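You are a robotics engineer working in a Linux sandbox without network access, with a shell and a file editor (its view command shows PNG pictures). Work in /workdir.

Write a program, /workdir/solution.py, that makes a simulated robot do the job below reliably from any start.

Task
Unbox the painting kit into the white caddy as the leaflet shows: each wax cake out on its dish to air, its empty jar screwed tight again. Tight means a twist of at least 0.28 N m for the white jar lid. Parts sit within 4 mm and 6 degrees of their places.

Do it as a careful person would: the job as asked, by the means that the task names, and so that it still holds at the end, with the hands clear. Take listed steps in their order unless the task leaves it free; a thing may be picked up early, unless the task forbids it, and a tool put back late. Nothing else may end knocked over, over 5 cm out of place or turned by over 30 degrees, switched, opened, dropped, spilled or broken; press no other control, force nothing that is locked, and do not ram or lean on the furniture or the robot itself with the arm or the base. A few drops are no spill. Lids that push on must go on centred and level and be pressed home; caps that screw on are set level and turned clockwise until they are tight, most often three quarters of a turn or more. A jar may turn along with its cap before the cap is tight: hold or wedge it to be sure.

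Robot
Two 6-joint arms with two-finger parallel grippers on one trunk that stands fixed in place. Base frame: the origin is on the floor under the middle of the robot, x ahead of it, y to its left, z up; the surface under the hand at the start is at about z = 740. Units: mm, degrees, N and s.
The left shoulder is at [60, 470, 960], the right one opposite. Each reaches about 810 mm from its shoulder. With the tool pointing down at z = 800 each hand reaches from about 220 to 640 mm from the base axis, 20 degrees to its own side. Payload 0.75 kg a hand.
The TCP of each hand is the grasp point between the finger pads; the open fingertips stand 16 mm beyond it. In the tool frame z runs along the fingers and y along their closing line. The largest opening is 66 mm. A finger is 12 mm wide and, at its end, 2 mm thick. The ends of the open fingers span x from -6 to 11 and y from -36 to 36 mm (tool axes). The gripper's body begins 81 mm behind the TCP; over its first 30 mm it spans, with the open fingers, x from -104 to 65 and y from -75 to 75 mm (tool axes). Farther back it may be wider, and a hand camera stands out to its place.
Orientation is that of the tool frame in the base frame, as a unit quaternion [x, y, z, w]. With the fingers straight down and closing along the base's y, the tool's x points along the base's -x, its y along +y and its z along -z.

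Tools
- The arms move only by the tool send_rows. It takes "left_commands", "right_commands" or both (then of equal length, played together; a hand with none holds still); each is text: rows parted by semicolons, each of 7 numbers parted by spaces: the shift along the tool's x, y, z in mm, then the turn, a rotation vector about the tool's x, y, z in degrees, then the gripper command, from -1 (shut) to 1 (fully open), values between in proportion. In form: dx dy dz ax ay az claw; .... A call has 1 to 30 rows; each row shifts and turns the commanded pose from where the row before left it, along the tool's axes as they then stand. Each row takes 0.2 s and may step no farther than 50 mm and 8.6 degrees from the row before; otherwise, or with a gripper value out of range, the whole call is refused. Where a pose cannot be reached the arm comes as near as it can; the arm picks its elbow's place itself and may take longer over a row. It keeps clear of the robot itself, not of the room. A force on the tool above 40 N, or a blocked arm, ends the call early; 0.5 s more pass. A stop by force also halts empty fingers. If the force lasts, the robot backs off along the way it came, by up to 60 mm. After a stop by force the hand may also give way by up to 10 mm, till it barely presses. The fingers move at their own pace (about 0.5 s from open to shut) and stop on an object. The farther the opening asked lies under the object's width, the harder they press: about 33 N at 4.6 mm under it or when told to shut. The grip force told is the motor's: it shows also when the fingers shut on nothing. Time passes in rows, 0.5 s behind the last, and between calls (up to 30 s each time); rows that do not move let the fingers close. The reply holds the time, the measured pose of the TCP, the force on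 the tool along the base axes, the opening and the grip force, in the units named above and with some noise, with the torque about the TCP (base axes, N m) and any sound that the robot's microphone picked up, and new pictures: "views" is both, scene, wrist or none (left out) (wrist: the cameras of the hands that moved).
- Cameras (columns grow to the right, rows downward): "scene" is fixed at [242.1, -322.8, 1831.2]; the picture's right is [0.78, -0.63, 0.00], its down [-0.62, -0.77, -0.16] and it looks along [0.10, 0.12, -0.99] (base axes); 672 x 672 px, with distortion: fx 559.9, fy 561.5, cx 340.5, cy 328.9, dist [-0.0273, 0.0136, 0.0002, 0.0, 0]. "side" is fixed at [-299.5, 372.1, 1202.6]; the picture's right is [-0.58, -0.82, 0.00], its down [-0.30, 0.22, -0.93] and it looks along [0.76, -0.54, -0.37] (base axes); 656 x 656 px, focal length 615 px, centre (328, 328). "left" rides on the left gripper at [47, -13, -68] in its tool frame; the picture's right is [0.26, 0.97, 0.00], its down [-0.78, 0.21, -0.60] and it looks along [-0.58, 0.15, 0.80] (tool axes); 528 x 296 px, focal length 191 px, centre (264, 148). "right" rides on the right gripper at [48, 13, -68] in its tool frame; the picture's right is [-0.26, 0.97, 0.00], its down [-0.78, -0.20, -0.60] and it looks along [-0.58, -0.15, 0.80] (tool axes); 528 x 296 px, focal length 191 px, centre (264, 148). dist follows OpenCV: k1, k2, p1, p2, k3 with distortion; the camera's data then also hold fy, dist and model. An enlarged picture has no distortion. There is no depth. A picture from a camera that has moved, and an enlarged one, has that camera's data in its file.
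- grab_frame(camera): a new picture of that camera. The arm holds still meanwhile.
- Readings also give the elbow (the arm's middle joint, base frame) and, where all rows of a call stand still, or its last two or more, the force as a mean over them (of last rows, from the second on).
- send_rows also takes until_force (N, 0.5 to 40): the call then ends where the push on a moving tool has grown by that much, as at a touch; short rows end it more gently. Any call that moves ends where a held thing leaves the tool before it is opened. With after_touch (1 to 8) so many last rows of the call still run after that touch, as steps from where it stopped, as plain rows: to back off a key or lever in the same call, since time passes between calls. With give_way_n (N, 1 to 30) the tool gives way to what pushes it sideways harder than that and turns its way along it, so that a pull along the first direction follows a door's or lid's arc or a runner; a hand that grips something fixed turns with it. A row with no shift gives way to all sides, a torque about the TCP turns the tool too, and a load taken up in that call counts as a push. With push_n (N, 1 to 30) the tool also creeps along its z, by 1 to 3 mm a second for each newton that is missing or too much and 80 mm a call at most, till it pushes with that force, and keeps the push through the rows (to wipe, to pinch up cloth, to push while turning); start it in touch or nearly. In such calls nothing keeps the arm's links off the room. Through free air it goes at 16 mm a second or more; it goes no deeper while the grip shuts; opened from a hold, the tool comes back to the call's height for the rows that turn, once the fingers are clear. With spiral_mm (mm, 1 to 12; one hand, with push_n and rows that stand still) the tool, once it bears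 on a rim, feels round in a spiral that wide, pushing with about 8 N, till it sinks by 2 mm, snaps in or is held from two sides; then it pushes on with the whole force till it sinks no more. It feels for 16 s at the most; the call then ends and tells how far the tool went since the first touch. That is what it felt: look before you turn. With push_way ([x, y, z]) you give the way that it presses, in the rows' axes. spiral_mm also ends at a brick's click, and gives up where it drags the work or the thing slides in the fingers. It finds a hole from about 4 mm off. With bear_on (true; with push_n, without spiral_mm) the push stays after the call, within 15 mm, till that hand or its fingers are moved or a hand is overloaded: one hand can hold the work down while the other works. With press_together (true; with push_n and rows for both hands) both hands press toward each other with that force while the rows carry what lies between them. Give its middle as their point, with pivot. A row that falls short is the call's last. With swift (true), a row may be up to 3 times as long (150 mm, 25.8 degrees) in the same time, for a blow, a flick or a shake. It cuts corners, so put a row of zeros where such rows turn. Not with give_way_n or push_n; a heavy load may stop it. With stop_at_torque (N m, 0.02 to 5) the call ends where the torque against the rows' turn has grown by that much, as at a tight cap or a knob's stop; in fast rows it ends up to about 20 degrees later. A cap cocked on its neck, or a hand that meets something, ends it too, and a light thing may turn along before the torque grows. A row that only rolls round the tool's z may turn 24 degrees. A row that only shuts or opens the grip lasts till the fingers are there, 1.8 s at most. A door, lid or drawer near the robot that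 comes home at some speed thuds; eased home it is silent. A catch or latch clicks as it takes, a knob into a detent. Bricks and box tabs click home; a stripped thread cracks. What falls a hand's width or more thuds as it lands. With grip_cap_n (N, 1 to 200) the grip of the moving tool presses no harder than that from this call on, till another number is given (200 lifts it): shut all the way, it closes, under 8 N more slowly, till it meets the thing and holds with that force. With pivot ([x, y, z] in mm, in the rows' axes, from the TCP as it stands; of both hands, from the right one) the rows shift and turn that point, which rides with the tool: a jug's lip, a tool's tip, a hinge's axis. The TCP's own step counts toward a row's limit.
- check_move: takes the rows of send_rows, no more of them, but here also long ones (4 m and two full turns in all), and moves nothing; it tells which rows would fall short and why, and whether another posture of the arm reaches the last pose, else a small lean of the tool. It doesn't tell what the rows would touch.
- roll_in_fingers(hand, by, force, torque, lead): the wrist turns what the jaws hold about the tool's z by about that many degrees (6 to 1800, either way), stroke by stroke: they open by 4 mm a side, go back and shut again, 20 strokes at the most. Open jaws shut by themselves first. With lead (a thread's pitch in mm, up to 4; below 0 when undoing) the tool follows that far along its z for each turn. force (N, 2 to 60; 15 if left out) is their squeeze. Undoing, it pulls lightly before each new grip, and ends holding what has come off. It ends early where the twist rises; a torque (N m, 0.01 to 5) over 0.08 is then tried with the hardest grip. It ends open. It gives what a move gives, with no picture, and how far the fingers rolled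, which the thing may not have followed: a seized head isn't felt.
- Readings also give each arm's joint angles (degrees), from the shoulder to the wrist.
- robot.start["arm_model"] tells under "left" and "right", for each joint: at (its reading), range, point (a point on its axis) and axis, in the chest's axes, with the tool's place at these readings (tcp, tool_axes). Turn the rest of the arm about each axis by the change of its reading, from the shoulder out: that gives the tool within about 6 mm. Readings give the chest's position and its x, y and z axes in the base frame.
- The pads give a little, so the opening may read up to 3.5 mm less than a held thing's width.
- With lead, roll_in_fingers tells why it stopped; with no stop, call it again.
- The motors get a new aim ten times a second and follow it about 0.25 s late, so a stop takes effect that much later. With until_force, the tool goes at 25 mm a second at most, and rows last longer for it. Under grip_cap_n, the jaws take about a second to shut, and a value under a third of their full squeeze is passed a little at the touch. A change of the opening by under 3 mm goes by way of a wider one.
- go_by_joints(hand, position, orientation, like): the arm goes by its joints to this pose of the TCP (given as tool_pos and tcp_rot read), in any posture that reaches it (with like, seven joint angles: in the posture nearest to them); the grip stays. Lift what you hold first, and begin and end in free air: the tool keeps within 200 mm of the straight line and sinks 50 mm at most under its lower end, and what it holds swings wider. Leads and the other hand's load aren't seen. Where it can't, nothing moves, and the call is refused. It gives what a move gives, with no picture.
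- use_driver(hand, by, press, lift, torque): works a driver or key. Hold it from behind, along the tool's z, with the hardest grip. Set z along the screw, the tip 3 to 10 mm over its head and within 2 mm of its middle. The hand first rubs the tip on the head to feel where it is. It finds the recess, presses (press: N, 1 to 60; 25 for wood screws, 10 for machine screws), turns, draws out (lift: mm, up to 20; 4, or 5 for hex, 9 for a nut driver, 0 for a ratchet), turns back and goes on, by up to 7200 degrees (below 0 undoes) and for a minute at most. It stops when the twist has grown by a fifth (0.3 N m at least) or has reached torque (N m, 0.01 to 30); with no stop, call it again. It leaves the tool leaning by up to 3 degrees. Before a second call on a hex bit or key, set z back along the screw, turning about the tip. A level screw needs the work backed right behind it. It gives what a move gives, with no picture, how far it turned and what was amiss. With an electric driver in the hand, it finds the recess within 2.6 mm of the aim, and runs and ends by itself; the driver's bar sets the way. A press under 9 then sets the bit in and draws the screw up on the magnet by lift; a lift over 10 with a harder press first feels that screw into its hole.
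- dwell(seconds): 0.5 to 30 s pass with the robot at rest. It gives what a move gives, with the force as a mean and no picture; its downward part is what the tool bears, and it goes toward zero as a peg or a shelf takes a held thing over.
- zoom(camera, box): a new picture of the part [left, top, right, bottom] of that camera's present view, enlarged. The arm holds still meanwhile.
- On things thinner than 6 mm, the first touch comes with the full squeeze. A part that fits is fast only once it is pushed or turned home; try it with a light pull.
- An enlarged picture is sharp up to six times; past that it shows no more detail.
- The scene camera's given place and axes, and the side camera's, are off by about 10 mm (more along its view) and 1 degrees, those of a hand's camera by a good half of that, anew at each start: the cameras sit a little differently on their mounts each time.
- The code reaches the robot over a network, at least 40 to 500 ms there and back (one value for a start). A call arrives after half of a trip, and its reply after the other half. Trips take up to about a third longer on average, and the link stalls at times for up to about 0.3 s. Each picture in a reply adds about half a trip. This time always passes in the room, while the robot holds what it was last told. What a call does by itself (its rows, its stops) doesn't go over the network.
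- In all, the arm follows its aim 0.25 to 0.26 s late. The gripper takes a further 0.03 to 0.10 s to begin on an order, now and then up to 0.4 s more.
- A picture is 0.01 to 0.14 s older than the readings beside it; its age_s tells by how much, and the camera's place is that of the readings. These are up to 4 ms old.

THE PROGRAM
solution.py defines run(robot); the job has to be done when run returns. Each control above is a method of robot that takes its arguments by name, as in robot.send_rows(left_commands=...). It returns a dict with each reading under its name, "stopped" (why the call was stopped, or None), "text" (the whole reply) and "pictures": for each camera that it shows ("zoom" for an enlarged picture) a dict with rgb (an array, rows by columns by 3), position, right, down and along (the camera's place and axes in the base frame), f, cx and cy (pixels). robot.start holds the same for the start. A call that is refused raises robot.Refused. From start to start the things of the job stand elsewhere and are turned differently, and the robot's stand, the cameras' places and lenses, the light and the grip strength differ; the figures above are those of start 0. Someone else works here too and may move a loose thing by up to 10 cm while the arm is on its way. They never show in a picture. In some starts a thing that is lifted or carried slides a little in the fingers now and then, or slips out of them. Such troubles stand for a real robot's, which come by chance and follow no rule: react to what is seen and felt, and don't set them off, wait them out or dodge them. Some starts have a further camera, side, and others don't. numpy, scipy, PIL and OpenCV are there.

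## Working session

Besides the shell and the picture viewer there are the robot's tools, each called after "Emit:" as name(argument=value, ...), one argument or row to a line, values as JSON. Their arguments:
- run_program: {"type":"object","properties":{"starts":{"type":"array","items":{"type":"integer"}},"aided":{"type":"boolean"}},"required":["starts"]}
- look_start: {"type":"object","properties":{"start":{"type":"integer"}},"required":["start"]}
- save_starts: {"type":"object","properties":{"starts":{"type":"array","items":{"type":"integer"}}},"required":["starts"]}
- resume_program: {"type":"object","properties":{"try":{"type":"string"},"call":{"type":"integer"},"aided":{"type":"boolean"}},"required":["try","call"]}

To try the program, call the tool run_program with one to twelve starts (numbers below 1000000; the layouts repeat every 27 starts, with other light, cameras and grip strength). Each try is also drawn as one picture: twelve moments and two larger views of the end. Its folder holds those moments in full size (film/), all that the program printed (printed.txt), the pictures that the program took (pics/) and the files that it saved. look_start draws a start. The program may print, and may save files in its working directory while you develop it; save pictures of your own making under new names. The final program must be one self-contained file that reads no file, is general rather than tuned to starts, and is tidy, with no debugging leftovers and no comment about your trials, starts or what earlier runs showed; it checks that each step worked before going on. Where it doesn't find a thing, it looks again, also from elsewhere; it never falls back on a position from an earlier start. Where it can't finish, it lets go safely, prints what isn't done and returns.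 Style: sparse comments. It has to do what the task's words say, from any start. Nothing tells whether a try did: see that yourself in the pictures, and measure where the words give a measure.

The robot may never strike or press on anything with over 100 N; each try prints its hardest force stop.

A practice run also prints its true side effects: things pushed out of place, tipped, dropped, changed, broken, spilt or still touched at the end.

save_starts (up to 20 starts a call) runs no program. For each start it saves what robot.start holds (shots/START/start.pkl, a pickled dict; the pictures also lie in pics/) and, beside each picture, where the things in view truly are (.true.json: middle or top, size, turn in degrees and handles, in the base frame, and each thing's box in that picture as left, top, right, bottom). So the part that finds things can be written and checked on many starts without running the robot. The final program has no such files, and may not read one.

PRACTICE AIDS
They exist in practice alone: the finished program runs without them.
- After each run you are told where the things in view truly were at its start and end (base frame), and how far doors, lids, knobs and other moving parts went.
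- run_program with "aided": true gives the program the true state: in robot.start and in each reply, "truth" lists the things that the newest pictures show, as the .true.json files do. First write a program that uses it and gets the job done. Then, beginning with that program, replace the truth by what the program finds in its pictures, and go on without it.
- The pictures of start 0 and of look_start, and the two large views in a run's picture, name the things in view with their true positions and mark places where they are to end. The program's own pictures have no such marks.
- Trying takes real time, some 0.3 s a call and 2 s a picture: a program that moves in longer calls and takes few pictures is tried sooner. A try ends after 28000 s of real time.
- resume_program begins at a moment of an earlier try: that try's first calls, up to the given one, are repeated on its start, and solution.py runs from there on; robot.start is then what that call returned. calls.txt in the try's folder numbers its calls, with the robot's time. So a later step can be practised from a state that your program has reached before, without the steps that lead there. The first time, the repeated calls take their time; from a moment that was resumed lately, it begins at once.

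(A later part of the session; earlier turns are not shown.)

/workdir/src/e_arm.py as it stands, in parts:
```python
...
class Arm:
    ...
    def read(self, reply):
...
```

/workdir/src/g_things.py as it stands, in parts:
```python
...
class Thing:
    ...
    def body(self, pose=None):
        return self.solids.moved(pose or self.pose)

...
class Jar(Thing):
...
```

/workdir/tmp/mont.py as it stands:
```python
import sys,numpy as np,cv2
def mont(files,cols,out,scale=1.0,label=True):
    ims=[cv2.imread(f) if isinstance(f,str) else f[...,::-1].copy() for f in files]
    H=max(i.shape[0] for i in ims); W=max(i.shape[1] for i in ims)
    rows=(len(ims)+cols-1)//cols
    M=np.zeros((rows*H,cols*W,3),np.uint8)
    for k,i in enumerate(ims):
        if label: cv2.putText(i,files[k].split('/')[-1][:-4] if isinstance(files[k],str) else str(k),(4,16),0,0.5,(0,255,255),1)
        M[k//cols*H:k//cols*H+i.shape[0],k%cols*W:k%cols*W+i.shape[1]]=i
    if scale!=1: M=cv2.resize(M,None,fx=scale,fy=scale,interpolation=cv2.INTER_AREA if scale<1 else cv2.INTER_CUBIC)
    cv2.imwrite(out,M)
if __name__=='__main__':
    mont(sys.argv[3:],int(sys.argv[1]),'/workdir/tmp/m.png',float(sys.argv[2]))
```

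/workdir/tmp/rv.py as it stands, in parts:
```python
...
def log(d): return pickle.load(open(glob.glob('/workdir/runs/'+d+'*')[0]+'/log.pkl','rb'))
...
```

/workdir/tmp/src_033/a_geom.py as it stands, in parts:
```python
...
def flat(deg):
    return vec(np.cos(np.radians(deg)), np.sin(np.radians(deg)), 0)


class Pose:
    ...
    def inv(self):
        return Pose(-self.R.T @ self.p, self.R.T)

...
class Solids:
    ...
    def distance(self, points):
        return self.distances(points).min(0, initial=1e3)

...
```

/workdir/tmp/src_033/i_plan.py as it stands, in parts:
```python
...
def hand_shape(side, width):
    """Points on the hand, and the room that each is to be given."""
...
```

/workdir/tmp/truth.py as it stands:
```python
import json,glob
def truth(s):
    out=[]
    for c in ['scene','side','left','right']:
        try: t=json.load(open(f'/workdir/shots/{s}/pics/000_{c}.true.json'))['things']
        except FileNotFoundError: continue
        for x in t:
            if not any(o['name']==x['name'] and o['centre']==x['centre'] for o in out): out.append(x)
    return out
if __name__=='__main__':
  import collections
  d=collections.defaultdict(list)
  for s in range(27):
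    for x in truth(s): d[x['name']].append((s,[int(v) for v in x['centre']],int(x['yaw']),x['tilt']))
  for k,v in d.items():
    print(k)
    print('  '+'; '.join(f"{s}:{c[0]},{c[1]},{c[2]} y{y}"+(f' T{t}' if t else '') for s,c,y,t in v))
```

```bash
cd /workdir && sed -n '293,321p;340,488p' runs/034_start124/out.txt | grep -v "settle\|wax cake \[\|pen \[\|tweezers \[" | cut -c1-400
```

```text
SURVEY 338 t 548.0 C [420. -55.   0.] [('caddy', array([-2.06,  1.37,  0.  ]))]
     jar [-64.18 106.51 772.2 ] tilt 0.1 err [-0.17 -0.49 -0.3 ] true tilt 0 yaw 15.0 placed 
     jar [ -63.24 -103.97  772.26] tilt 0.0 err [-0.24  0.03 -0.24] true tilt 0 yaw -10.0 placed 
     lilac tray [ -3.07  65.84 768.1 ] tilt 0.1 err [-0.07 -0.16 -2.9 ] true tilt 3 yaw -90.0 placed 
     lilac tray [ -3.83 -61.78 768.03] tilt 0.1 err [0.17 0.22 0.03] true tilt 0 yaw -90.0 placed 
     pink tube [-139.97 -236.95  780.  ] tilt 0.0 err [ 0.03  0.05 -0.  ] true tilt 0 yaw 60.0  
     blue tube [ 160.53 -232.58  759.86] tilt 72.1 err [-0.47 -0.58 -0.14] true tilt 72 yaw 97.0  
TRANSFER 338 t 548.0 real 929 pink tube right 52 52 [-139.97 -236.95  780.  ] -> [ 62.33 106.74 803.  ] final 0+1 q [ 53.  39. 100. -20.  90. -12.] [43. 52. 68. 64. 32. 95.]
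  look 340 right  [ 0.08 -0.27  0.21 -0.03 -0.09  0.25] F [-2.8 -2.9  1.2]
  seek pink tube q 0.88 shown 1.00 tint 1.00 [-139.57 -237.06  780.01] tilt 0.0 err [ 0.43 -0.06  0.01] true tilt 0 yaw 60.0 
  look 347 right  [-0.13  0.05 -0.05 -0.01 -0.03  0.06] F [0.4 0.6 0.8]
  grip 350 (0, 30) 23.6 F [-2.1 -3.5  3.2]
  look 354 right  [-2.65  1.77 -0.15 -0.08  0.25  0.25] F [-1.1 -2.3  1.5]
  hold q 0.70 shown 0.44 d [-0.26  0.   -0.05 -0.   -0.02 -0.  ] w 23.6 [ 60.1  108.11 848.58] tilt 0.4 err [ 0.1   0.11 -0.42] true tilt 0 yaw -116.0
  look 356 right  [-0.29  0.04  0.09 -0.01 -0.01  0.07] F [-3.5 -3.2  2.3]
  hold q 0.55 shown 0.53 d [ 0.15 -0.    0.01  0.   -0.01  0.  ] w 23.6 [ 61.03 105.74 832.21] tilt 0.4 err [0.03 0.74 0.21] true tilt 0 yaw -115.0
  ease True (24.7, 0.8, 10.373999999999999) (-1.1 -1.2 28.8 F0) (0.8 -0.8 27.6 F1) (0.8 -0.5 25.6 F1) (0.9 -0.5 25.6 F1) (0.4 0.7 27.0 F1) (0.4 0.7 27.0 F1) (-1.3 -0.2 24.6 F1) (-0.8 -0.5 23.9 F3) (-0.1 -0.1 20.5 F1) (0.0 -0.4 13.9 F2) (0.1 -0.5 6.3 F2) (-0.0 -0.3 0.8 F2)
  grip 368 (37,) 36.6 F [ 2.4  2.  -0.4]
  look 370 right  [-0.2  -0.03 -0.18 -0.02  0.03 -0.01] F [ 2.1  2.3 -3. ]
  seek pink tube q 0.89 shown 0.56 tint 0.83 [ 62.44 105.9  802.88] tilt 0.0 err [ 0.44 -0.1  -0.12] true tilt 0 yaw -115.0 
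  => placed [0.85 0.12 0.03]
TRANSFER 391 t 670.4 real 1107 blue tube right -30 60 [-138.    -60.79  761.43] -> [  63.55 -103.25  803.  ] final 4+1 q [ 70.  47.  79. -21.  78. 149.] [17. 50. 77. 62. 75. 57.]
  look 393 right  [ 0.16 -0.24  0.18 -0.02  0.06  0.04] F [-2.4 -6.5  0.6]
  seek blue tube q 0.93 shown 1.00 tint 0.97 [-137.79  -61.27  761.22] tilt 90.2 err [ 0.21 -0.27 -0.78] true tilt 90 yaw -160.0 
  look 397 right  [ 0.04 -0.37  0.03  0.01  0.02  0.14] F [-2.5 -4.   1.4]
  grip 399 (0, 30) 23.6 F [-1.5 -6.2  1.6]
  look 402 right  [ 0.24  0.42 -0.08  0.2   0.02  0.07] F [-1.4 -0.9  1.8]
  hold q 0.81 shown 0.49 d [-0.07 -0.01  0.08 -0.01 -0.04 -0.02] w 23.6 [  65.77 -103.01  852.85] tilt 0.6 err [-0.23 -0.01 -1.15] true tilt 1 yaw -140.0
  look 404 right  [-0.15  0.04 -0.13 -0.05  0.02  0.01] F [ 0.6 -0.4  0.4]
  hold q 0.75 shown 0.41 d [-0.09  0.   -0.02  0.   -0.    0.  ] w 23.6 [  63.35 -103.2   833.49] tilt 0.2 err [-0.65 -0.2  -0.51] true tilt 1 yaw -139.0
  ease True (24.7, 0.8, 10.373999999999999) (0.0 0.0 30.3 F0) (-0.3 0.3 28.3 F3) (-0.1 -0.1 25.6 F0) (-1.5 -0.6 22.3 F1) (-1.1 -0.3 20.3 F1) (-0.1 -0.2 13.6 F1) (-1.3 -0.4 5.7 F2) (0.0 0.7 1.6 F3) (-0.2 0.0 -0.7 F2)
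  grip 413 (37,) 36.6 F [-1.4  0.1  0.4]
  look 415 right  [ 0.13 -0.01  0.1   0.09  0.02  0.05] F [ 5.7  2.7 -4.3]
  seek blue tube q 0.86 shown 0.61 tint 1.00 [  64.   -103.41  802.88] tilt 0.0 err [-0.   -0.41 -0.12] true tilt 0 yaw -140.0 
  => placed [0.48 0.12 0.04]
SURVEY 424 t 711.3 C [420. -55.   0.] [('caddy', array([-2.06,  1.37,  0.  ]))]
     jar [-64.18 106.51 772.2 ] tilt 0.1 err [-0.17 -0.49 -0.3 ] true tilt 0 yaw 15.0 placed 
     jar None  
     lilac tray [ -3.07  65.84 768.1 ] tilt 0.1 err [-0.07 -0.16 -2.9 ] true tilt 3 yaw -90.0 placed 
     lilac tray [ -3.83 -61.78 768.03] tilt 0.1 err [0.17 0.22 0.03] true tilt 0 yaw -90.0 placed 
     pink tube [ 62.44 105.9  802.88] tilt 0.0 err [ 0.44 -0.1  -0.12] true tilt 0 yaw -115.0 placed 
     blue tube [  64.   -103.41  802.88] tilt 0.0 err [-0.   -0.41 -0.12] true tilt 0 yaw -140.0 placed 
SURVEY 431 t 711.3 C [420. -55.   0.] [('caddy', array([-2.06,  1.37,  0.  ]))]
     jar [-64.18 106.51 772.2 ] tilt 0.1 err [-0.17 -0.49 -0.3 ] true tilt 0 yaw 15.0 placed 
     jar None  
     lilac tray [ -3.07  65.84 768.1 ] tilt 0.1 err [-0.07 -0.16 -2.9 ] true tilt 3 yaw -90.0 placed 
     lilac tray [ -3.83 -61.78 768.03] tilt 0.1 err [0.17 0.22 0.03] true tilt 0 yaw -90.0 placed 
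     pink tube [ 62.44 105.9  802.88] tilt 0.0 err [ 0.44 -0.1  -0.12] true tilt 0 yaw -115.0 placed 
     blue tube [  64.   -103.41  802.88] tilt 0.0 err [-0.   -0.41 -0.12] true tilt 0 yaw -140.0 placed 
  look 434 left  [ 0.02 -0.08 -0.23  0.02 -0.    0.05] F [ 3.2 -3.1 -0.2]
  look 436 left  [-0.37 -0.14  0.19  0.02  0.05  0.04] F [-4.2  1.6  0. ]
  look 438 left  [-0.08  0.5  -0.25  0.09  0.   -0.02] F [ 1.6 -3.3 -0.1]
  look 440 left  [-0.09  0.18 -0.29 -0.07  0.02  0.05] F [-4.7  3.6  0.1]
  look 445 right  [-0.08 -0.25 -0.23  0.03 -0.04  0.06] F [-1.8 -3.6  0.5]
  look 447 right  [ 0.03 -0.07 -0.04  0.13 -0.04  0.04] F [-4.7 -3.9  0.5]
  look 449 right  [ 0.28 -0.35 -0.42 -0.05 -0.05  0.03] F [3.4 2.7 0.7]
TRANSFER 449 t 803.1 real 1298 jar right -32 52 [-139.54 -196.26  773.86] -> [ -62.45 -103.98  772.5 ] final 5+0 q [ 51.  34. 102.  -9.  74. 154.] [ 64.  56.  69. -37.  95. -34.]
  look 451 right  [ 0.09 -0.03  0.05  0.01 -0.03  0.06] F [-2.2 -4.1  1.2]
  seek jar q 0.54 shown 1.00 tint 0.74 [-135.71 -207.77  773.87] tilt 82.5 err [ -79.   -104.23   -5.33] true tilt 44 yaw 0.0 
TROUBLE 451 Replan the jar is not where it was thought to be
TRANSFER 451 t 816.7 real 1319 jar right 43 -40 [-135.71 -207.77  773.87] -> [ -62.45 -103.98  772.5 ] final 0+5 q [ 53.  42.  95. -13.  85. -24.] [  33.   46.   80.   29.   82. -138.]
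  look 454 right  [-0.34 -0.01 -0.07 -0.02  0.02  0.12] F [-3.4 -3.1  0.2]
  seek jar q 0.39 shown 1.00 tint 0.95 [-137.22 -207.25  773.91] tilt 82.5 err [ -80.52 -103.71   -5.28] true tilt 44 yaw 0.0 
TROUBLE 454 Trouble the jar is not to be seen
  grip 455 (64.6,) 64.6 F [-2.5 -4.4  0.6]
SURVEY 464 t 845.2 C [420. -55.   0.] [('caddy', array([-2.06,  1.37,  0.  ]))]
     jar [-64.18 106.51 772.2 ] tilt 0.1 err [-0.17 -0.49 -0.3 ] true tilt 0 yaw 15.0 placed 
     jar None  
     lilac tray [ -3.07  65.84 768.1 ] tilt 0.1 err [-0.07 -0.16 -2.9 ] true tilt 3 yaw -90.0 placed 
     lilac tray [ -3.83 -61.78 768.03] tilt 0.1 err [0.17 0.22 0.03] true tilt 0 yaw -90.0 placed 
     pink tube [ 62.44 105.9  802.88] tilt 0.0 err [ 0.44 -0.1  -0.12] true tilt 0 yaw -115.0 placed 
     blue tube [  64.   -103.41  802.88] tilt 0.0 err [-0.   -0.41 -0.12] true tilt 0 yaw -140.0 placed 
SURVEY 471 t 845.2 C [420. -55.   0.] [('caddy', array([-2.06,  1.37,  0.  ]))]
     jar [-64.18 106.51 772.2 ] tilt 0.1 err [-0.17 -0.49 -0.3 ] true tilt 0 yaw 15.0 placed 
     jar None  
     lilac tray [ -3.07  65.84 768.1 ] tilt 0.1 err [-0.07 -0.16 -2.9 ] true tilt 3 yaw -90.0 placed 
     lilac tray [ -3.83 -61.78 768.03] tilt 0.1 err [0.17 0.22 0.03] true tilt 0 yaw -90.0 placed 
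     pink tube [ 62.44 105.9  802.88] tilt 0.0 err [ 0.44 -0.1  -0.12] true tilt 0 yaw -115.0 placed 
     blue tube [  64.   -103.41  802.88] tilt 0.0 err [-0.   -0.41 -0.12] true tilt 0 yaw -140.0 placed 
  look 474 left  [ 0.17  0.11 -0.3   0.07 -0.03  0.03] F [ 2.3 -2.6 -0.4]
  look 476 left  [-0.28 -0.2   0.33  0.01  0.04  0.02] F [-4.4  1.   0.2]
  look 478 left  [-0.12  0.36 -0.28  0.09  0.01 -0.04] F [ 2.9 -4.6 -0.8]
  look 480 left  [-0.13  0.1  -0.2  -0.08  0.02  0.02] F [-3.8  4.2 -0.5]
  look 482 left  [-0.24  0.35 -0.22  0.08  0.01 -0.01] F [ 4.5 -4.4 -0.9]
  seek jar q 0.58 shown 1.00 tint 0.96 [ 23.25 125.33 793.72] tilt 97.2 err [87.31 16.84 22.91] true tilt 0 yaw 15.0 LEANS
TROUBLE 482 Trouble there is no way to take the jar to its place
  grip 483 (76.0,) 66.0 F [ 2.9 -3.4  0.1]
SURVEY 493 t 920.7 C [420. -55.   0.] [('caddy', array([-2.06,  1.37,  0.  ]))]
     jar [-64.18 106.51 772.2 ] tilt 0.1 err [-0.17 -0.49 -0.3 ] true tilt 0 yaw 15.0 placed 
     jar None  
     lilac tray [ -3.07  65.84 768.1 ] tilt 0.1 err [-0.07 -0.16 -2.9 ] true tilt 3 yaw -90.0 placed 
     lilac tray [ -3.83 -61.78 768.03] tilt 0.1 err [0.17 0.22 0.03] true tilt 0 yaw -90.0 placed 
     pink tube [ 62.44 105.9  802.88] tilt 0.0 err [ 0.44 -0.1  -0.12] true tilt 0 yaw -115.0 placed 
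     blue tube [  64.   -103.41  802.88] tilt 0.0 err [-0.   -0.41 -0.12] true tilt 0 yaw -140.0 placed 
SURVEY 500 t 920.7 C [420. -55.   0.] [('caddy', array([-2.06,  1.37,  0.  ]))]
     jar [-64.18 106.51 772.2 ] tilt 0.1 err [-0.17 -0.49 -0.3 ] true tilt 0 yaw 15.0 placed 
     jar [ -53.08 -104.17  780.5 ] tilt 0.0 err [3.92 0.83 0.  ] true tilt 44 yaw 0.0  
     lilac tray [ -3.07  65.84 768.1 ] tilt 0.1 err [-0.07 -0.16 -2.9 ] true tilt 3 yaw -90.0 placed 
     lilac tray [ -3.83 -61.78 768.03] tilt 0.1 err [0.17 0.22 0.03] true tilt 0 yaw -90.0 placed 
     pink tube [ 62.44 105.9  802.88] tilt 0.0 err [ 0.44 -0.1  -0.12] true tilt 0 yaw -115.0 placed 
     blue tube [  64.   -103.41  802.88] tilt 0.0 err [-0.   -0.41 -0.12] true tilt 0 yaw -140.0 placed 
TRANSFER 500 t 920.7 real 1527 jar right 12 12 [ -53.08 -104.17  780.5 ] -> [ -62.45 -103.98  772.5 ] final 0+0 q [ 52.  29. 103. -18.  45. -96.] [43. 36. 91.  8. 62. 40.]
  look 502 right  [-0.25 -0.08  0.04  0.16 -0.02  0.09] F [-3.8 -4.2  1.2]
  seek jar q 0.62 shown 1.00 tint 1.00 [ -55.14 -104.4   780.51] tilt 0.1 err [1.86 0.6  0.01] true tilt 44 yaw 0.0 
  look 506 right  [-0.49 -0.09 -0.23 -0.06  0.02 -0.04] F [-1.4 -2.4  2. ]
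  seek jar q 0.53 shown 0.90 tint 1.00 [ -56.   -104.12  780.48] tilt 0.1 err [ 1.    0.88 -0.02] true tilt 44 yaw 0.0 
  grip 510 (0, 30) 41.7 F [-1.3 -2.2  0.8]
  look 514 right  [ 0.08  0.55  0.01  0.03 -0.03  0.06] F [-1.9 -1.1  0.8]
  hold q 0.53 shown 0.74 d [ 0.24  0.    0.01  0.   -0.02  0.  ] w 41.7 [ -63.46 -103.27  804.33] tilt 0.2 err [-1.46  0.73 -1.17] true tilt 43 yaw -164.0
  look 516 right  [-0.02 -0.06  0.03 -0.    0.02  0.01] F [ 0.6 -0.2  2.1]
  hold q 0.53 shown 0.74 d [ 0.16 -0.    0.14  0.01  0.    0.  ] w 41.7 [ -63.02 -104.25  786.79] tilt 0.1 err [-2.02  0.75 -1.71] true tilt 43 yaw -164.0
  ease False (7.7, 0.7, 3.234) (-0.5 -0.2 14.0 F0) (-0.1 -0.4 10.7 F2) (-0.7 -0.8 7.8 F2) (-0.8 0.4 7.9 F1) (-0.7 -0.1 7.5 F1) (-0.1 -0.1 6.6 F6) (0.2 -0.1 6.3 F9)
   ! 523 send_rows ['the right tool went since the first touch: [5.8, -1.1, 0.2]']
  FELT 18 [ 5.34 -1.48  0.33  0.55  0.46  1.67] [-3.2 -2.  -0.2]
  ease False (7.7, 0.7, 3.234) (5.3 -1.4 6.7 F-0) (5.6 -0.9 6.3 F6) (5.6 -0.5 6.3 F7) (5.3 -0.1 6.2 F8)
  look 530 right  [-0.03  0.79  0.19 -0.01  0.12 -0.05] F [1.4 0.2 2.5]
  hold q 0.54 shown 0.76 d [-1.2   0.    4.55  0.01 -0.04  0.  ] w 41.5 [ -62.07 -103.52  781.69] tilt 0.1 err [-2.07  1.48 -5.81] true tilt 43 yaw -164.0
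  ease True (7.7, 0.7, 3.234) (0.5 -0.3 8.7 F0) (-0.2 0.3 6.2 F2) (-0.5 0.2 4.1 F2) (-1.3 -0.0 1.9 F7) (-0.9 0.3 1.7 F10)
  grip 535 (55,) 55.4 F [-0.3  0.5 -0.6]
  look 537 right  [ 0.21  0.44  0.31  0.05  0.02 -0.02] F [ 0.5 -0.4 -3.3]
  seek jar q 0.74 shown 1.00 tint 1.00 [ -61.98 -104.52  772.48] tilt 0.1 err [ 4.02  1.48 -6.02] true tilt 25 yaw -164.0 
  => placed [0.7  0.02 0.06]
SURVEY 545 t 1026.6 C [420. -55.   0.] [('caddy', array([-2.29,  0.51,  0.  ]))]
     jar [-64.69 105.48 772.2 ] tilt 0.1 err [-0.69 -0.52 -0.3 ] true tilt 0 yaw 15.0 placed 
     jar [ -61.93 -105.54  772.48] tilt 0.1 err [ 4.07  0.46 -6.02] true tilt 25 yaw -164.0 placed 
     lilac tray [ -3.47  64.98 768.1 ] tilt 0.1 err [-0.47 -0.02 -2.9 ] true tilt 3 yaw -90.0 placed 
     lilac tray [ -3.9  -62.65 768.03] tilt 0.1 err [ 0.1  -0.65  0.03] true tilt 0 yaw -89.0 placed 
     pink tube [ 61.93 105.21 802.88] tilt 0.0 err [-0.07  0.21 -0.12] true tilt 0 yaw -115.0 placed 
     blue tube [  64.04 -104.1   802.88] tilt 0.0 err [ 0.04 -0.1  -0.12] true tilt 0 yaw -140.0 placed 
```

```bash
cd /workdir && python3 tmp/rv.py 034_start124 174 248 261 288 && python3 - <<'E'
import pickle,numpy as np
np.set_printoptions(suppress=True,linewidth=200,precision=2)
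L=pickle.load(open('runs/034_start124/log.pkl','rb'))
last=None
for i,e in enumerate(L):
    if 'gain' in e and (last is None or not np.allclose(last,e['gain'])): print(i+1,e['arm'],e['gain']); last=e['gain']
    for t in e['r'].get('truth') or []:
        if t['name']=='wax jar' and t['centre'][1]<-100 and 338<i<430: print(i+1,e['c'],e['k'].get('camera'),t['centre'],t['tilt'])
E
```

```text
17 left 1.0
19 left [0.84 0.8  0.84]
73 right 1.0
75 right [0.91 0.92 0.94]
78 left [0.84 0.8  0.84]
313 right [0.91 0.92 0.94]
340 grab_frame right [357.0, -159.0, 771.0] 0
341 send_rows None [357.0, -159.0, 771.0] 0
342 send_rows None [357.0, -159.0, 771.0] 0
343 send_rows None [356.0, -156.0, 774.0] 14
344 send_rows None [362.0, -159.0, 779.0] 43
345 send_rows None [362.0, -160.0, 779.0] 45
346 send_rows None [363.0, -160.0, 779.0] 44
347 grab_frame right [363.0, -160.0, 779.0] 44
348 send_rows None [363.0, -160.0, 779.0] 44
349 send_rows None [363.0, -160.0, 779.0] 44
350 send_rows None [363.0, -160.0, 779.0] 44
351 send_rows None [363.0, -160.0, 779.0] 44
352 send_rows None [363.0, -160.0, 779.0] 44
353 send_rows None [363.0, -160.0, 779.0] 44
354 grab_frame right [363.0, -160.0, 779.0] 44
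355 send_rows None [363.0, -160.0, 779.0] 44
356 grab_frame right [363.0, -160.0, 779.0] 44
357 send_rows None [363.0, -160.0, 779.0] 44
358 send_rows None [363.0, -160.0, 779.0] 44
359 send_rows None [363.0, -160.0, 779.0] 44
360 send_rows None [363.0, -160.0, 779.0] 44
361 send_rows None [363.0, -160.0, 779.0] 44
362 send_rows None [363.0, -160.0, 779.0] 44
363 send_rows None [363.0, -160.0, 779.0] 44
364 send_rows None [363.0, -160.0, 779.0] 44
365 send_rows None [363.0, -160.0, 779.0] 44
366 send_rows None [363.0, -160.0, 779.0] 44
367 send_rows None [363.0, -160.0, 779.0] 44
368 send_rows None [363.0, -160.0, 779.0] 44
369 send_rows None [363.0, -160.0, 779.0] 44
370 grab_frame right [363.0, -160.0, 779.0] 44
371 send_rows None [363.0, -160.0, 779.0] 44
372 send_rows None [363.0, -160.0, 779.0] 44
373 send_rows None [363.0, -160.0, 779.0] 44
374 grab_frame right [363.0, -160.0, 779.0] 44
375 send_rows None [363.0, -160.0, 779.0] 44
376 send_rows None [363.0, -160.0, 779.0] 44
377 send_rows None [363.0, -160.0, 779.0] 44
378 grab_frame right [363.0, -160.0, 779.0] 44
379 send_rows None [363.0, -160.0, 779.0] 44
380 send_rows None [363.0, -160.0, 779.0] 44
381 send_rows None [363.0, -160.0, 779.0] 44
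382 send_rows None [363.0, -160.0, 779.0] 44
383 send_rows None [363.0, -160.0, 779.0] 44
384 grab_frame right [363.0, -160.0, 779.0] 44
385 send_rows None [363.0, -160.0, 779.0] 44
386 grab_frame right [363.0, -160.0, 779.0] 44
387 send_rows None [363.0, -160.0, 779.0] 44
388 send_rows None [363.0, -160.0, 779.0] 44
389 send_rows None [363.0, -160.0, 779.0] 44
390 send_rows None [363.0, -160.0, 779.0] 44
391 grab_frame right [363.0, -160.0, 779.0] 44
392 send_rows None [363.0, -160.0, 779.0] 44
393 grab_frame right [363.0, -160.0, 779.0] 44
394 send_rows None [363.0, -160.0, 779.0] 44
395 send_rows None [363.0, -160.0, 779.0] 44
396 send_rows None [363.0, -160.0, 779.0] 44
397 grab_frame right [363.0, -160.0, 779.0] 44
398 send_rows None [363.0, -160.0, 779.0] 44
399 send_rows None [363.0, -160.0, 779.0] 44
400 send_rows None [363.0, -160.0, 779.0] 44
401 send_rows None [363.0, -160.0, 779.0] 44
402 grab_frame right [363.0, -160.0, 779.0] 44
403 send_rows None [363.0, -160.0, 779.0] 44
404 grab_frame right [363.0, -160.0, 779.0] 44
405 send_rows None [363.0, -160.0, 779.0] 44
406 send_rows None [363.0, -160.0, 779.0] 44
407 send_rows None [363.0, -160.0, 779.0] 44
408 send_rows None [363.0, -160.0, 779.0] 44
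409 send_rows None [363.0, -160.0, 779.0] 44
410 send_rows None [363.0, -160.0, 779.0] 44
411 send_rows None [363.0, -160.0, 779.0] 44
412 send_rows None [363.0, -160.0, 779.0] 44
413 send_rows None [363.0, -160.0, 779.0] 44
414 send_rows None [363.0, -160.0, 779.0] 44
415 grab_frame right [363.0, -160.0, 779.0] 44
416 send_rows None [363.0, -160.0, 779.0] 44
417 send_rows None [363.0, -160.0, 779.0] 44
418 grab_frame scene [363.0, -160.0, 779.0] 44
419 zoom scene [363.0, -160.0, 779.0] 44
420 zoom scene [363.0, -160.0, 779.0] 44
421 zoom scene [363.0, -160.0, 779.0] 44
422 zoom scene [363.0, -160.0, 779.0] 44
423 zoom scene [363.0, -160.0, 779.0] 44
424 zoom scene [363.0, -160.0, 779.0] 44
425 grab_frame scene [363.0, -160.0, 779.0] 44
426 zoom scene [363.0, -160.0, 779.0] 44
427 zoom scene [363.0, -160.0, 779.0] 44
428 zoom scene [363.0, -160.0, 779.0] 44
429 zoom scene [363.0, -160.0, 779.0] 44
430 zoom scene [363.0, -160.0, 779.0] 44
434 left [0.84 0.8  0.84]
445 right [0.91 0.92 0.94]
474 left [0.84 0.8  0.84]
502 right [0.91 0.92 0.94]
```

View /workdir/tmp/m.png

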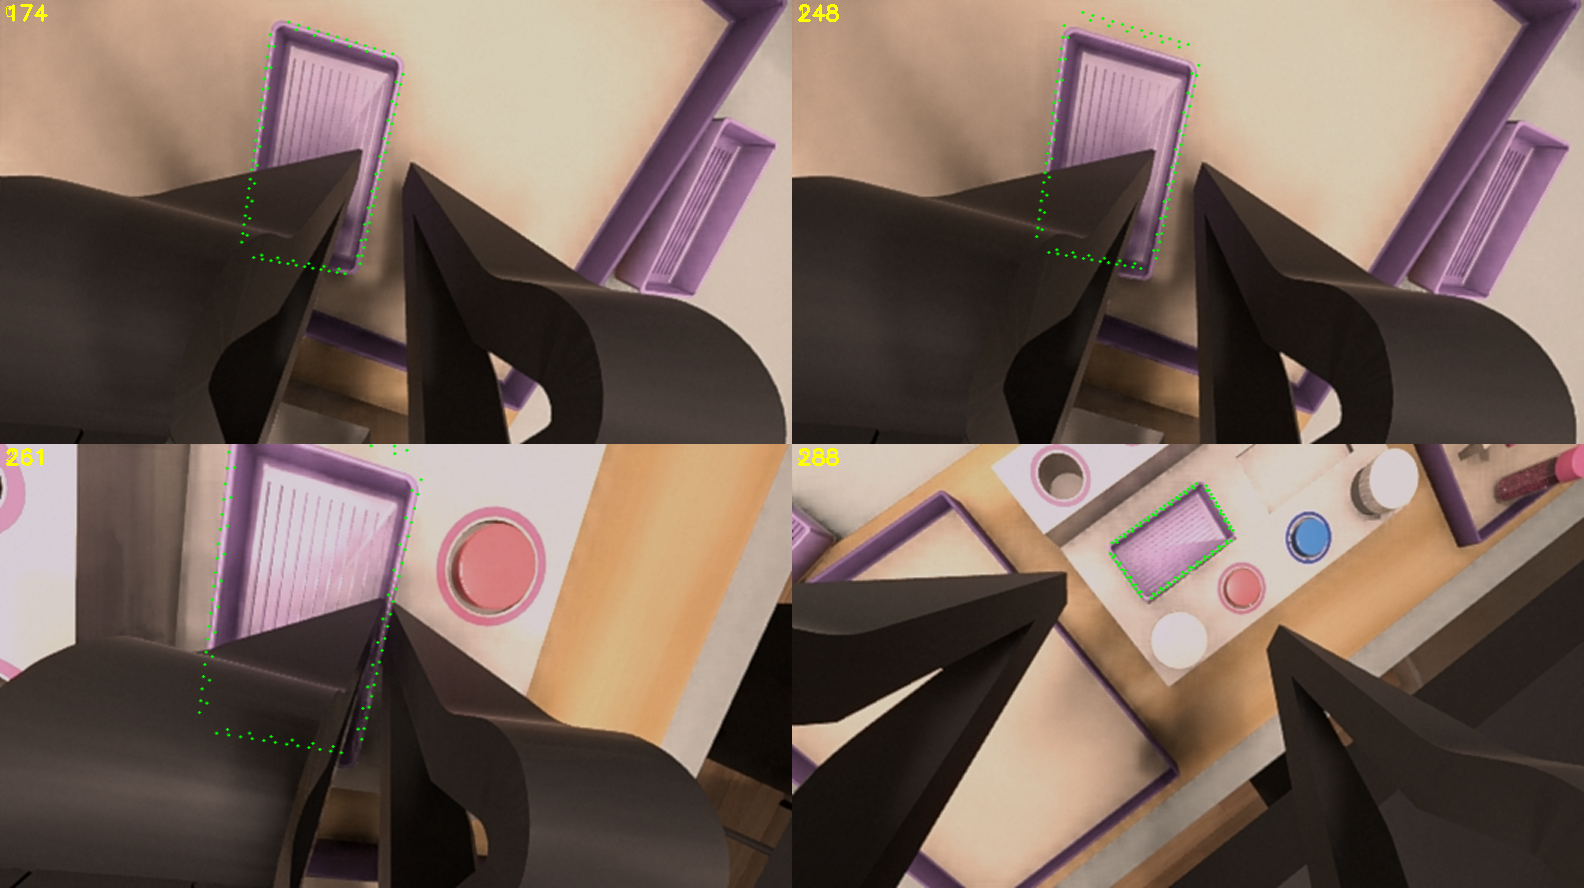

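```bash
cd /workdir && sed -n '305,312p' runs/034_start124/out.txt | cut -c1-300; cat src/b_edges.py | sed -n 1,110p; grep -n "def colour_gain" -A16 src/c_model.py
```

```text
TRANSFER 338 t 548.0 real 929 pink tube right 52 52 [-139.97 -236.95  780.  ] -> [ 62.33 106.74 803.  ] final 0+1 q [ 53.  39. 100. -20.  90. -12.] [43. 52. 68. 64. 32. 95.]
  look 340 right  [ 0.08 -0.27  0.21 -0.03 -0.09  0.25] F [-2.8 -2.9  1.2]
  seek pink tube q 0.88 shown 1.00 tint 1.00 [-139.57 -237.06  780.01] tilt 0.0 err [ 0.43 -0.06  0.01] true tilt 0 yaw 60.0 
  settle [-0.83 -1.49  2.91] -> [-0.92 -0.59  1.42  0.13 -0.06  0.35] 0.8 in 1 F [-2.3 -3.5  0.9]
  settle [ 0.64 -4.05 -4.51] -> [-0.28  1.47  0.96  0.94  0.25 -0.23] 0.8 in 3 F [0.4 0.6 0.8]
  look 347 right  [-0.13  0.05 -0.05 -0.01 -0.03  0.06] F [0.4 0.6 0.8]
  settle [-0.3   1.26  0.9 ] -> [ 0.47 -0.24  0.11  1.1  -0.01 -0.49] 0.8 in 2 F [-2.4 -2.4  2.7]
  grip 350 (0, 30) 23.6 F [-2.1 -3.5  3.2]


# ---------------------------------------------------------------- pictures and edge fitting

WHITE = vec(225, 225, 220)
WOOD = vec(190, 155, 100)
CREAM = vec(215, 200, 175)
PURPLE = vec(85, 58, 110)
LILAC = vec(175, 135, 195)
BLACK = vec(35, 35, 35)
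SHADE = vec(140, 140, 135)
GREEN = vec(175, 190, 185)
RING = {"pink": vec(240, 140, 185), "blue": vec(65, 105, 205)}
PLASTIC = {"pink": vec(235, 115, 165), "blue": vec(35, 85, 200)}
WAX = {"pink": vec(240, 110, 115), "blue": vec(70, 140, 215)}
HUE = "hue"
FINE, ROUGH, CREASE = 1, 2, 3


class View:
    """A picture without distortion; pose takes camera axes (right, down, along) to the base frame."""

    def __init__(self, pic, gain=1.0):
        rgb = np.ascontiguousarray(pic["rgb"])
        self.f, self.c = float(pic["f"]), vec(pic["cx"] - 0.5, pic["cy"] - 0.5)
        if pic.get("dist") is not None:
            K = np.array([[self.f, 0, self.c[0]], [0, pic.get("fy", self.f), self.c[1]], [0, 0, 1]])
            square = K.copy()
            square[1, 1] = self.f
            rgb = cv2.undistort(rgb, K, np.asarray(pic["dist"], float), None, square)
        self.img = rgb * np.float32(gain)
        self.size = vec(rgb.shape[1], rgb.shape[0])
        u, _, vt = np.linalg.svd(np.stack([pic["right"], pic["down"], pic["along"]], 1))
        self.told = Pose(pic["position"], u @ vt)
        self.pose = self.told
        self.hidden = np.zeros(rgb.shape[:2], np.float32)
        self.chroma, self.shade, self.caddy = None, 0.0, Pose()

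    def tint(self, thing, uv=None):
        """How much the picture looks like a part in colour, everywhere or at some points."""
        self.chroma = self.chroma or chroma(self.img)
        return thing.tint(*(c if uv is None else self.sample(uv, c) for c in self.chroma), self.shade).astype(np.float32)

    def project(self, points, pose=None):
        pose = pose or self.pose
        d = (np.asarray(points, float) - pose.p) @ pose.R
        return d[..., :2] / np.maximum(d[..., 2:], 1e-3) * self.f + self.c

    def inside(self, uv, margin=3):
        return ((uv > margin) & (uv < self.size - 1 - margin)).all(-1)

    def open_at(self, uv):
        return self.inside(uv, 4) & (self.sample(uv, self.hidden) < 0.5)

    def sample(self, uv, img=None):
        uv = np.clip(np.asarray(uv), -1e4, 1e4).astype(np.float32)
        img = self.img if img is None else img
        grid = np.resize(uv, (uv.size // 2048 + 1, min(uv.size // 2 + 1, 1024), 2))
        out = cv2.remap(img, grid, None, cv2.INTER_LINEAR, borderMode=cv2.BORDER_REPLICATE)
        return out.reshape(-1, *img.shape[2:])[:uv.size // 2].reshape(uv.shape[:-1] + img.shape[2:])

    def scale(self, point):
        """Pixels per millimetre at a point."""
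        return self.f / max((np.asarray(point) - self.pose.p) @ self.pose.R[:, 2], 1.0)


class Edges:
    """Points on edges, with tangent t, outward direction n and the step in log colour along n."""

    def __init__(self, p, t, n, step, tag=0):
        self.p = np.asarray(p, float).reshape(-1, 3)
        self.t, self.n, self.step = (np.broadcast_to(a, self.p.shape).astype(float) for a in (t, n, step))
        self.tag = np.broadcast_to(tag, len(self.p)).copy()

    def __len__(self):
        return len(self.p)

    def __getitem__(self, k):
        return Edges(self.p[k], self.t[k], self.n[k], self.step[k], self.tag[k])

    def __add__(self, other):
        return join([self, other])

    def moved(self, pose):
        return Edges(pose(self.p), self.t @ pose.R.T, self.n @ pose.R.T, self.step, self.tag)


def join(parts):
    return Edges(*(np.concatenate([getattr(e, k) for e in parts]) for k in ("p", "t", "n", "step", "tag")))


def contrast(inner, outer):
    """Colour step across an edge. With no outer colour any step will do; with HUE, light and shade don't count."""
    if outer is HUE:
        step = contrast(inner, vec(195, 188, 172))
        return step - step.mean()
    return np.zeros(3) if outer is None else np.log((outer + 10) / (inner + 10))


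def circle(centre, radius, inner, outer, count=32, tag=0, axis=Z):
    u, v = across(axis)
    a = np.arange(count)[:, None] * 2 * np.pi / count
    n = np.cos(a) * u + np.sin(a) * v
    return Edges(np.asarray(centre) + radius * n, np.cross(unit(axis), n), n, contrast(inner, outer), tag)


def segment(a, b, out, inner, outer, count, tag=0):
    a, b = np.asarray(a, float), np.asarray(b, float)
    s = (np.arange(count)[:, None] + 1.0) / (count + 1)
    return Edges(a + s * (b - a), unit(b - a), out, contrast(inner, outer), tag)
121:    def colour_gain(self, views):
122-        """The factors that give the cartons' floors their known colour."""
123-        grid = np.mgrid[-115:116:10, -85:86:10, FLOOR:FLOOR + 1].reshape(3, -1).T
124-        points = np.vstack([self.poses[side + " carton"](grid) for side in SIDE])
125-        seen = np.vstack([v.sample(v.project(points))[v.open_at(v.project(points))] for v in views])
126-        seen = seen[seen.sum(1) > np.percentile(seen.sum(1), 45)] if len(seen) > 40 else CREAM[None]
127-        return CREAM / np.median(seen, 0)
128-
129-
130-def log_colours(img, blur, floor):
131-    level = cv2.GaussianBlur(img, (0, 0), blur)
132-    level += floor
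133-    return np.log(level, out=level)
134-
135-
136-def chroma(img):
137-    level = log_colours(img, 0.7, 12)
```

```bash
cd /workdir && cat > tmp/t51.py <<'E'
exec(open('/workdir/tmp/rv.py').read().split("if __name__")[0])
L=log('034_start124')
jar=Pose((-63,-104,772.5)); J=Jar()
for n in range(340,348):
    T=Pose(*L[n-1]['pose']['right']); pts,room=hand_shape(-1,37)
    d=J.body(jar).distance(T(pts)); k=d.argmin()
    print(n,T.p.round(1),'jar top in tool',T.inv()(jar((0,0,15.5))).round(0),'nearest',pts[k].round(0),d[k].round(1),L[n-1]['r'].get('right_ft_force'), L[n-1]['q']['right'].round())
T=Pose(*L[346]['pose']['right'])
rim_=np.array([jar(flat(a)*21.5+Z*15.5) for a in range(0,360,30)])
print(T.inv()(rim_).round(0))
E
python3 tmp/t51.py; ls runs/034_start124/film runs/034_start124/pics | head -40
```

```text
340 [-138.  -227.8  837.6] jar top in tool [-126.  -41.  -77.] nearest [-111.  -21. -125.] 43.2 None [ 53.  34. 101. -20.  94. -13.]
341 [-136.4 -226.7  814.3] jar top in tool [-106.  -39.  -91.] nearest [-111.  -21. -125.] 21.6 [-3.3, -3.8, 2.2] [ 53.  38. 100. -19.  92. -12.]
342 [-136.3 -227.7  815.8] jar top in tool [-107.  -38.  -92.] nearest [-111.  -21. -125.] 20.7 [-2.3, -3.5, 0.9] [ 53.  38. 100. -19.  92. -12.]
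343 [-137.9 -224.2  807.5] jar top in tool [-99. -43. -93.] nearest [-101.  -21. -120.] 18.3 [-5.4, -1.1, 15.3] [ 54.  39. 100. -20.  91. -12.]
344 [-136.5 -227.9  800.2] jar top in tool [ -95.  -40. -101.] nearest [-101.  -21. -120.] 8.8 [-0.6, -0.2, 1.2] [ 53.  40. 100. -20.  90. -12.]
345 [-136.7 -229.4  800.3] jar top in tool [ -95.  -39. -103.] nearest [-101.  -21. -120.] 6.9 [-0.8, -0.6, 1.8] [ 53.  40. 100. -20.  90. -12.]
346 [-137.  -229.7  802. ] jar top in tool [ -96.  -40. -103.] nearest [-101.  -21. -120.] 7.5 [0.4, 0.6, 0.8] [ 53.  40. 100. -20.  91. -11.]
347 [-137.  -229.7  802. ] jar top in tool [ -96.  -40. -103.] nearest [-101.  -21. -120.] 7.5 None [ 53.  40. 100. -20.  91. -11.]
[[-100.  -61. -107.]
 [-105.  -55. -115.]
 [-109.  -46. -120.]
 [-109.  -34. -120.]
 [-105.  -25. -115.]
 [ -99.  -19. -108.]
 [ -93.  -19.  -99.]
 [ -87.  -25.  -91.]
 [ -84.  -34.  -87.]
 [ -84.  -45.  -87.]
 [ -87.  -55.  -91.]
 [ -93.  -61.  -98.]]
runs/034_start124/film:
00_0s.png
01_66s.png
02_108s.png
03_165s.png
04_270s.png
05_369s.png
06_496s.png
07_699s.png
08_817s.png
09_921s.png
10_1027s.png
11_1167s.png

runs/034_start124/pics:
000_left.json
000_left.png
000_right.json
000_right.png
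000_scene.json
000_scene.png
000_side.json
000_side.png
005_scene.json
005_scene.png
006_scene.json
006_scene.png
007_zoom.json
007_zoom.png
008_zoom.json
008_zoom.png
009_zoom.json
009_zoom.png
010_zoom.json
010_zoom.png
011_zoom.json
011_zoom.png
012_zoom.json
012_zoom.png
016_zoom.json
```

```bash
cd /workdir && grep -ln "next_transfer" tmp/*.py | xargs wc -l; ls -t tmp/*.py | head -50 | tr '\n' ' '; cat tmp/lib.py
```

```text
  2701 tmp/all.py
    27 tmp/t35.py
    37 tmp/t7.py
  2765 total
tmp/all.py tmp/t51.py tmp/t50.py tmp/t49.py tmp/t48.py tmp/t47.py tmp/t46.py tmp/t45.py tmp/p3.py tmp/p2.py tmp/p1.py tmp/t44.py tmp/t43.py tmp/t42.py tmp/t41.py tmp/t34.py tmp/t40.py tmp/t39.py tmp/t38.py tmp/t37.py tmp/t36.py tmp/t35.py tmp/t33.py tmp/t32.py tmp/t31.py tmp/t30.py tmp/p10.py tmp/t29.py tmp/t28.py tmp/p9.py tmp/t27.py tmp/p8.py tmp/p7.py tmp/t26.py tmp/p6.py tmp/t25.py tmp/t24.py tmp/t23.py tmp/t22.py tmp/p5.py tmp/t21.py tmp/t20.py tmp/t19.py tmp/p4.py tmp/t18.py tmp/t17.py tmp/t16.py tmp/rv.py tmp/t15.py tmp/t14.py import glob,pickle
src=''.join(open(f).read() for f in sorted(glob.glob('/workdir/src/[a-y]_*.py')))
exec(compile(src,'/workdir/tmp/all.py','exec'),globals())
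open('/workdir/tmp/all.py','w').write(src)
import sys; sys.path.insert(0,'/workdir/tmp')
from mont import mont
np.set_printoptions(suppress=True,linewidth=200,precision=2)
def draw(v,e,pose=None,ok=None,k=1,im=None):
    if im is None:
        im=np.clip(v.img,0,255).astype(np.uint8); im=cv2.resize(im,None,fx=k,fy=k,interpolation=cv2.INTER_CUBIC)
    uv=(v.project(e.p if hasattr(e,'p') else e,pose)+0.5)*k-0.5
    for i,u in enumerate(uv):
        if np.abs(u).max()<5000: cv2.circle(im,tuple(int(round(a*16)) for a in u),14,(0,255,0) if ok is None or ok[i] else (255,0,0),-1,cv2.LINE_AA,4)
    return im
def caddy_of(s):
    from truth import truth
    C=np.array([t for t in truth(s%27) if 'tweez' in t['name']][0]['centre'])+[43,282,0]; C=np.round((C-[20,-5,0])/50)*50+[20,-5,0]; C[2]=0
    return C
def mosaic_of(d):
    K=pickle.load(open(d+'/keep.pkl','rb')); R=K['pose'][1]
    v=View(dict(rgb=K['img'],f=K['f'],cx=K['c'][0]+.5,cy=K['c'][1]+.5,position=K['pose'][0],right=R[:,0],down=R[:,1],along=R[:,2])); v.hidden=K['hidden'].astype(np.float32)
    return v
def u8(img): return np.clip(img,0,255).astype(np.uint8)
def show(im,name='m'): cv2.imwrite(f'/workdir/tmp/{name}.png',np.ascontiguousarray(u8(im)[...,::-1]))
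```

```bash
cd /workdir && cat tmp/t35.py tmp/t7.py tmp/t2.py
```

```text
# plans for all 27 layouts from the true poses
__name__='x'; exec(open('/workdir/tmp/t2.py').read()); import time
class Fake:
    def __init__(s): s.start=pickle.load(open('shots/0/start.pkl','rb'))
def tilt(T): return f"{angle(T.R[:,2],-Z)*np.sign(T.R[2,0]):.0f}"
def setup(s):
    rig=Rig(Fake()); rig.from_base=Pose(-caddy_of(s)); inv=Inventory(rig); inv.planner.foreign=np.full((200,300),-99.)
    T=true_things(truth(s),caddy_of(s))
    for th in inv.things:
        t=next((t for t in T if t.name==th.name),None)
        if t: T.remove(t); th.pose=t.pose; th.level=t.t['tilt'] in (0,90)
    return rig,inv
if sys.argv[0].endswith('t35.py'):
  for s in map(int,sys.argv[2:]):
    rig,inv=setup(s); P=inv.planner; t0=time.time(); out=[]
    for th in inv.things[:int(sys.argv[1])]:
        for k in range(5):
            if th.pose is None or th.placed: break
            m=P.next_transfer(th)
            if m is None:
                out.append(th.name+' NONE')
                if isinstance(th,Cake):
                    t1=time.time(); n=P.nudge(th); out.append(n and f'NUDGE {n[0].name} {tilt(n[1])} from {n[1]((PAD_X,0,TIP))-th.pose.p} by {n[2]} {time.time()-t1:.0f}s' or 'no nudge')
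                break
            out.append(f"{m.thing.name[0]}{m.thing.noun.split()[-1]}:{m.arm.name[0].upper()}{tilt(m.pick.tool)}/{tilt(m.drop.tool)}{'' if m.final else '>'} {m.pick.cost:.0f}+{m.drop.cost:.0f} o{m.pick.opening-m.grip.width:.0f}")
            m.thing.pose=m.goal; m.thing.placed=m.final; m.thing.level=True
    print(s,f'{time.time()-t0:.0f}s',' | '.join(out),flush=True)
__name__='x'; exec(open('/workdir/tmp/t2.py').read()); import time
class Fake:
    def __init__(s,d): s.start=pickle.load(open('shots/0/start.pkl','rb'))
def offline(d):
    rig=Rig(Fake(d)); s=int(d.split('start')[1]); rig.from_base=Pose(-caddy_of(s)); inv=Inventory(rig); v=mosaic_of(d)
    inv.overhead.mosaic=lambda: v; inv.overhead.refine=lambda v:None
    return rig,inv,v
def err(th,T):
    c=[t for t in T if t.name==th.name]
    if th.pose is None: return 'MISSING'
    if not c: return 'none'
    pose=th.pose; t=min(c,key=lambda t:norm(t.pose.p-pose.p)); tilt=angle(pose.R[:,2],Z)
    return f"d{np.round(pose.p-t.pose.p,1)} tilt {tilt:.0f}/{t.t['tilt']}" if norm(pose.p-t.pose.p)>2 or abs(tilt-t.t['tilt'])>3 else ''
if sys.argv[1]=='survey':
  for d in sys.argv[2:]:
    rig,inv,v=offline(d); T=survey_truth(d); t0=time.time(); inv.survey()
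    print(d[-7:],f'{time.time()-t0:.0f}s',*[f'{t.name}: {err(t,T)};' for t in inv.things if err(t,T)],[(n,p.p) for n,p in rig.site.poses.items() if p is not FIXTURES[n][0]])
    pickle.dump(([(t.pose and (t.pose.p,t.pose.R),t.level) for t in inv.things],inv.planner.foreign),open(d+'/inv.pkl','wb'))
    im=u8(cv2.resize(v.img,None,fx=.25,fy=.25,interpolation=cv2.INTER_AREA)); g=np.argwhere((inv.planner.foreign>0)&(inv.planner.foreign<6))*4-FIELD
    for u in (v.project(np.c_[g,np.full(len(g),740)])/4).astype(int): cv2.circle(im,tuple(u.tolist()),1,(255,0,0),-1)
    show(im,'f'+d[-2:])
def loaded(d):
    rig,inv,v=offline(d); P,F=pickle.load(open(d+'/inv.pkl','rb')); inv.planner.foreign=F
    for t,(p,l) in zip(inv.things,P): t.pose=p and Pose(*p); t.level=l
    return rig,inv
def tilt(T): return f"{angle(T.R[:,2],-Z)*np.sign(T.R[2,0]):.0f}"
if sys.argv[1]=='plan':
  for d in sys.argv[2:]:
    rig,inv=loaded(d); P=inv.planner; t0=time.time(); out=[]
    for th in inv.things:
        for k in range(4):
            if th.pose is None or th.placed: break
            m=P.next_transfer(th)
            if m is None: out.append(th.name+' NONE'); break
            out.append(f"{m.thing.name[0]}{m.thing.noun.split()[-1]}:{m.arm.name[0].upper()}{tilt(m.pick.tool)}/{tilt(m.drop.tool)}{'' if m.final else '>'} {m.pick.cost:.0f}+{m.drop.cost:.0f}")
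            m.thing.pose=m.goal; m.thing.placed=m.final; m.thing.level=True
    print(d[-7:],caddy_of(int(d[-2:]))[:2],f'{time.time()-t0:.0f}s',' | '.join(out))
exec(open('/workdir/tmp/lib.py').read())
from truth import truth
def true_things(T,C):
    out=[]
    lids=[t for t in T if 'lid' in t['name']]
    for t in T:
        n=t['name']; c=np.array(t['centre'])-C; col=n.split()[0]
        R=about_z(t['yaw'])@about_y(t['tilt'])
        if 'cake' in n: th=Cake(col)
        elif n=='wax jar':
            th=Jar(); 
            if t['tilt'] and lids:
                l=min(lids,key=lambda l:norm(np.array(l['centre'])-t['centre'])); d=np.array(l['centre'])-t['centre']; R=about_z(heading(d))@about_y(t['tilt'])
            c=c+R[:,2]*1.5
        elif 'tray' in n: th=Tray()
        elif 'tube' in n: th=Tube(col)
        elif 'pen' in n: th=Pen(col); R=about_y(-90)
        elif 'tweez' in n: th=Tweezers(); R=about_y(-90)
        else: continue
        th.pose=Pose(c,R); th.t=t; out.append(th)
    return out
def survey_truth(d):
    s=int(d.split('start')[1]); K=pickle.load(open(d+'/keep.pkl','rb'))
    return true_things(K['truth'][1] if 'truth' in K else truth(s%27),caddy_of(s))
def crop(v,th,pose=None,k=3,r=60,ok=None,e=None):
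    pose=pose or th.pose
    u=v.project(pose.p).astype(int); e=th.outline(pose.inv()(v.pose.p)).moved(pose) if e is None else e
    import copy; w=copy.copy(v); a=np.clip(u-r,0,v.size.astype(int)-2*r); w.img=v.img[a[1]:a[1]+2*r,a[0]:a[0]+2*r]; w.c=v.c-a
    return draw(w,e,ok=ok,k=k)
if __name__=='__main__':
  ims=[]
  for s in (30,32,43):
    d=f'runs/012_start{s}'; v=mosaic_of(d)
    T=survey_truth(d)
    for th in T:
        if s==30 or isinstance(th,(Tube,Jar)) and th.t['tilt']==0 or isinstance(th,Tray) and s==32: ims.append(crop(v,th,r=120 if th.half>50 else 90 if isinstance(th,Tray) else 60,k=1.5 if th.half>50 else 2 if isinstance(th,Tray) else 3))
  mont(ims[:20],5,'tmp/m.png')
```

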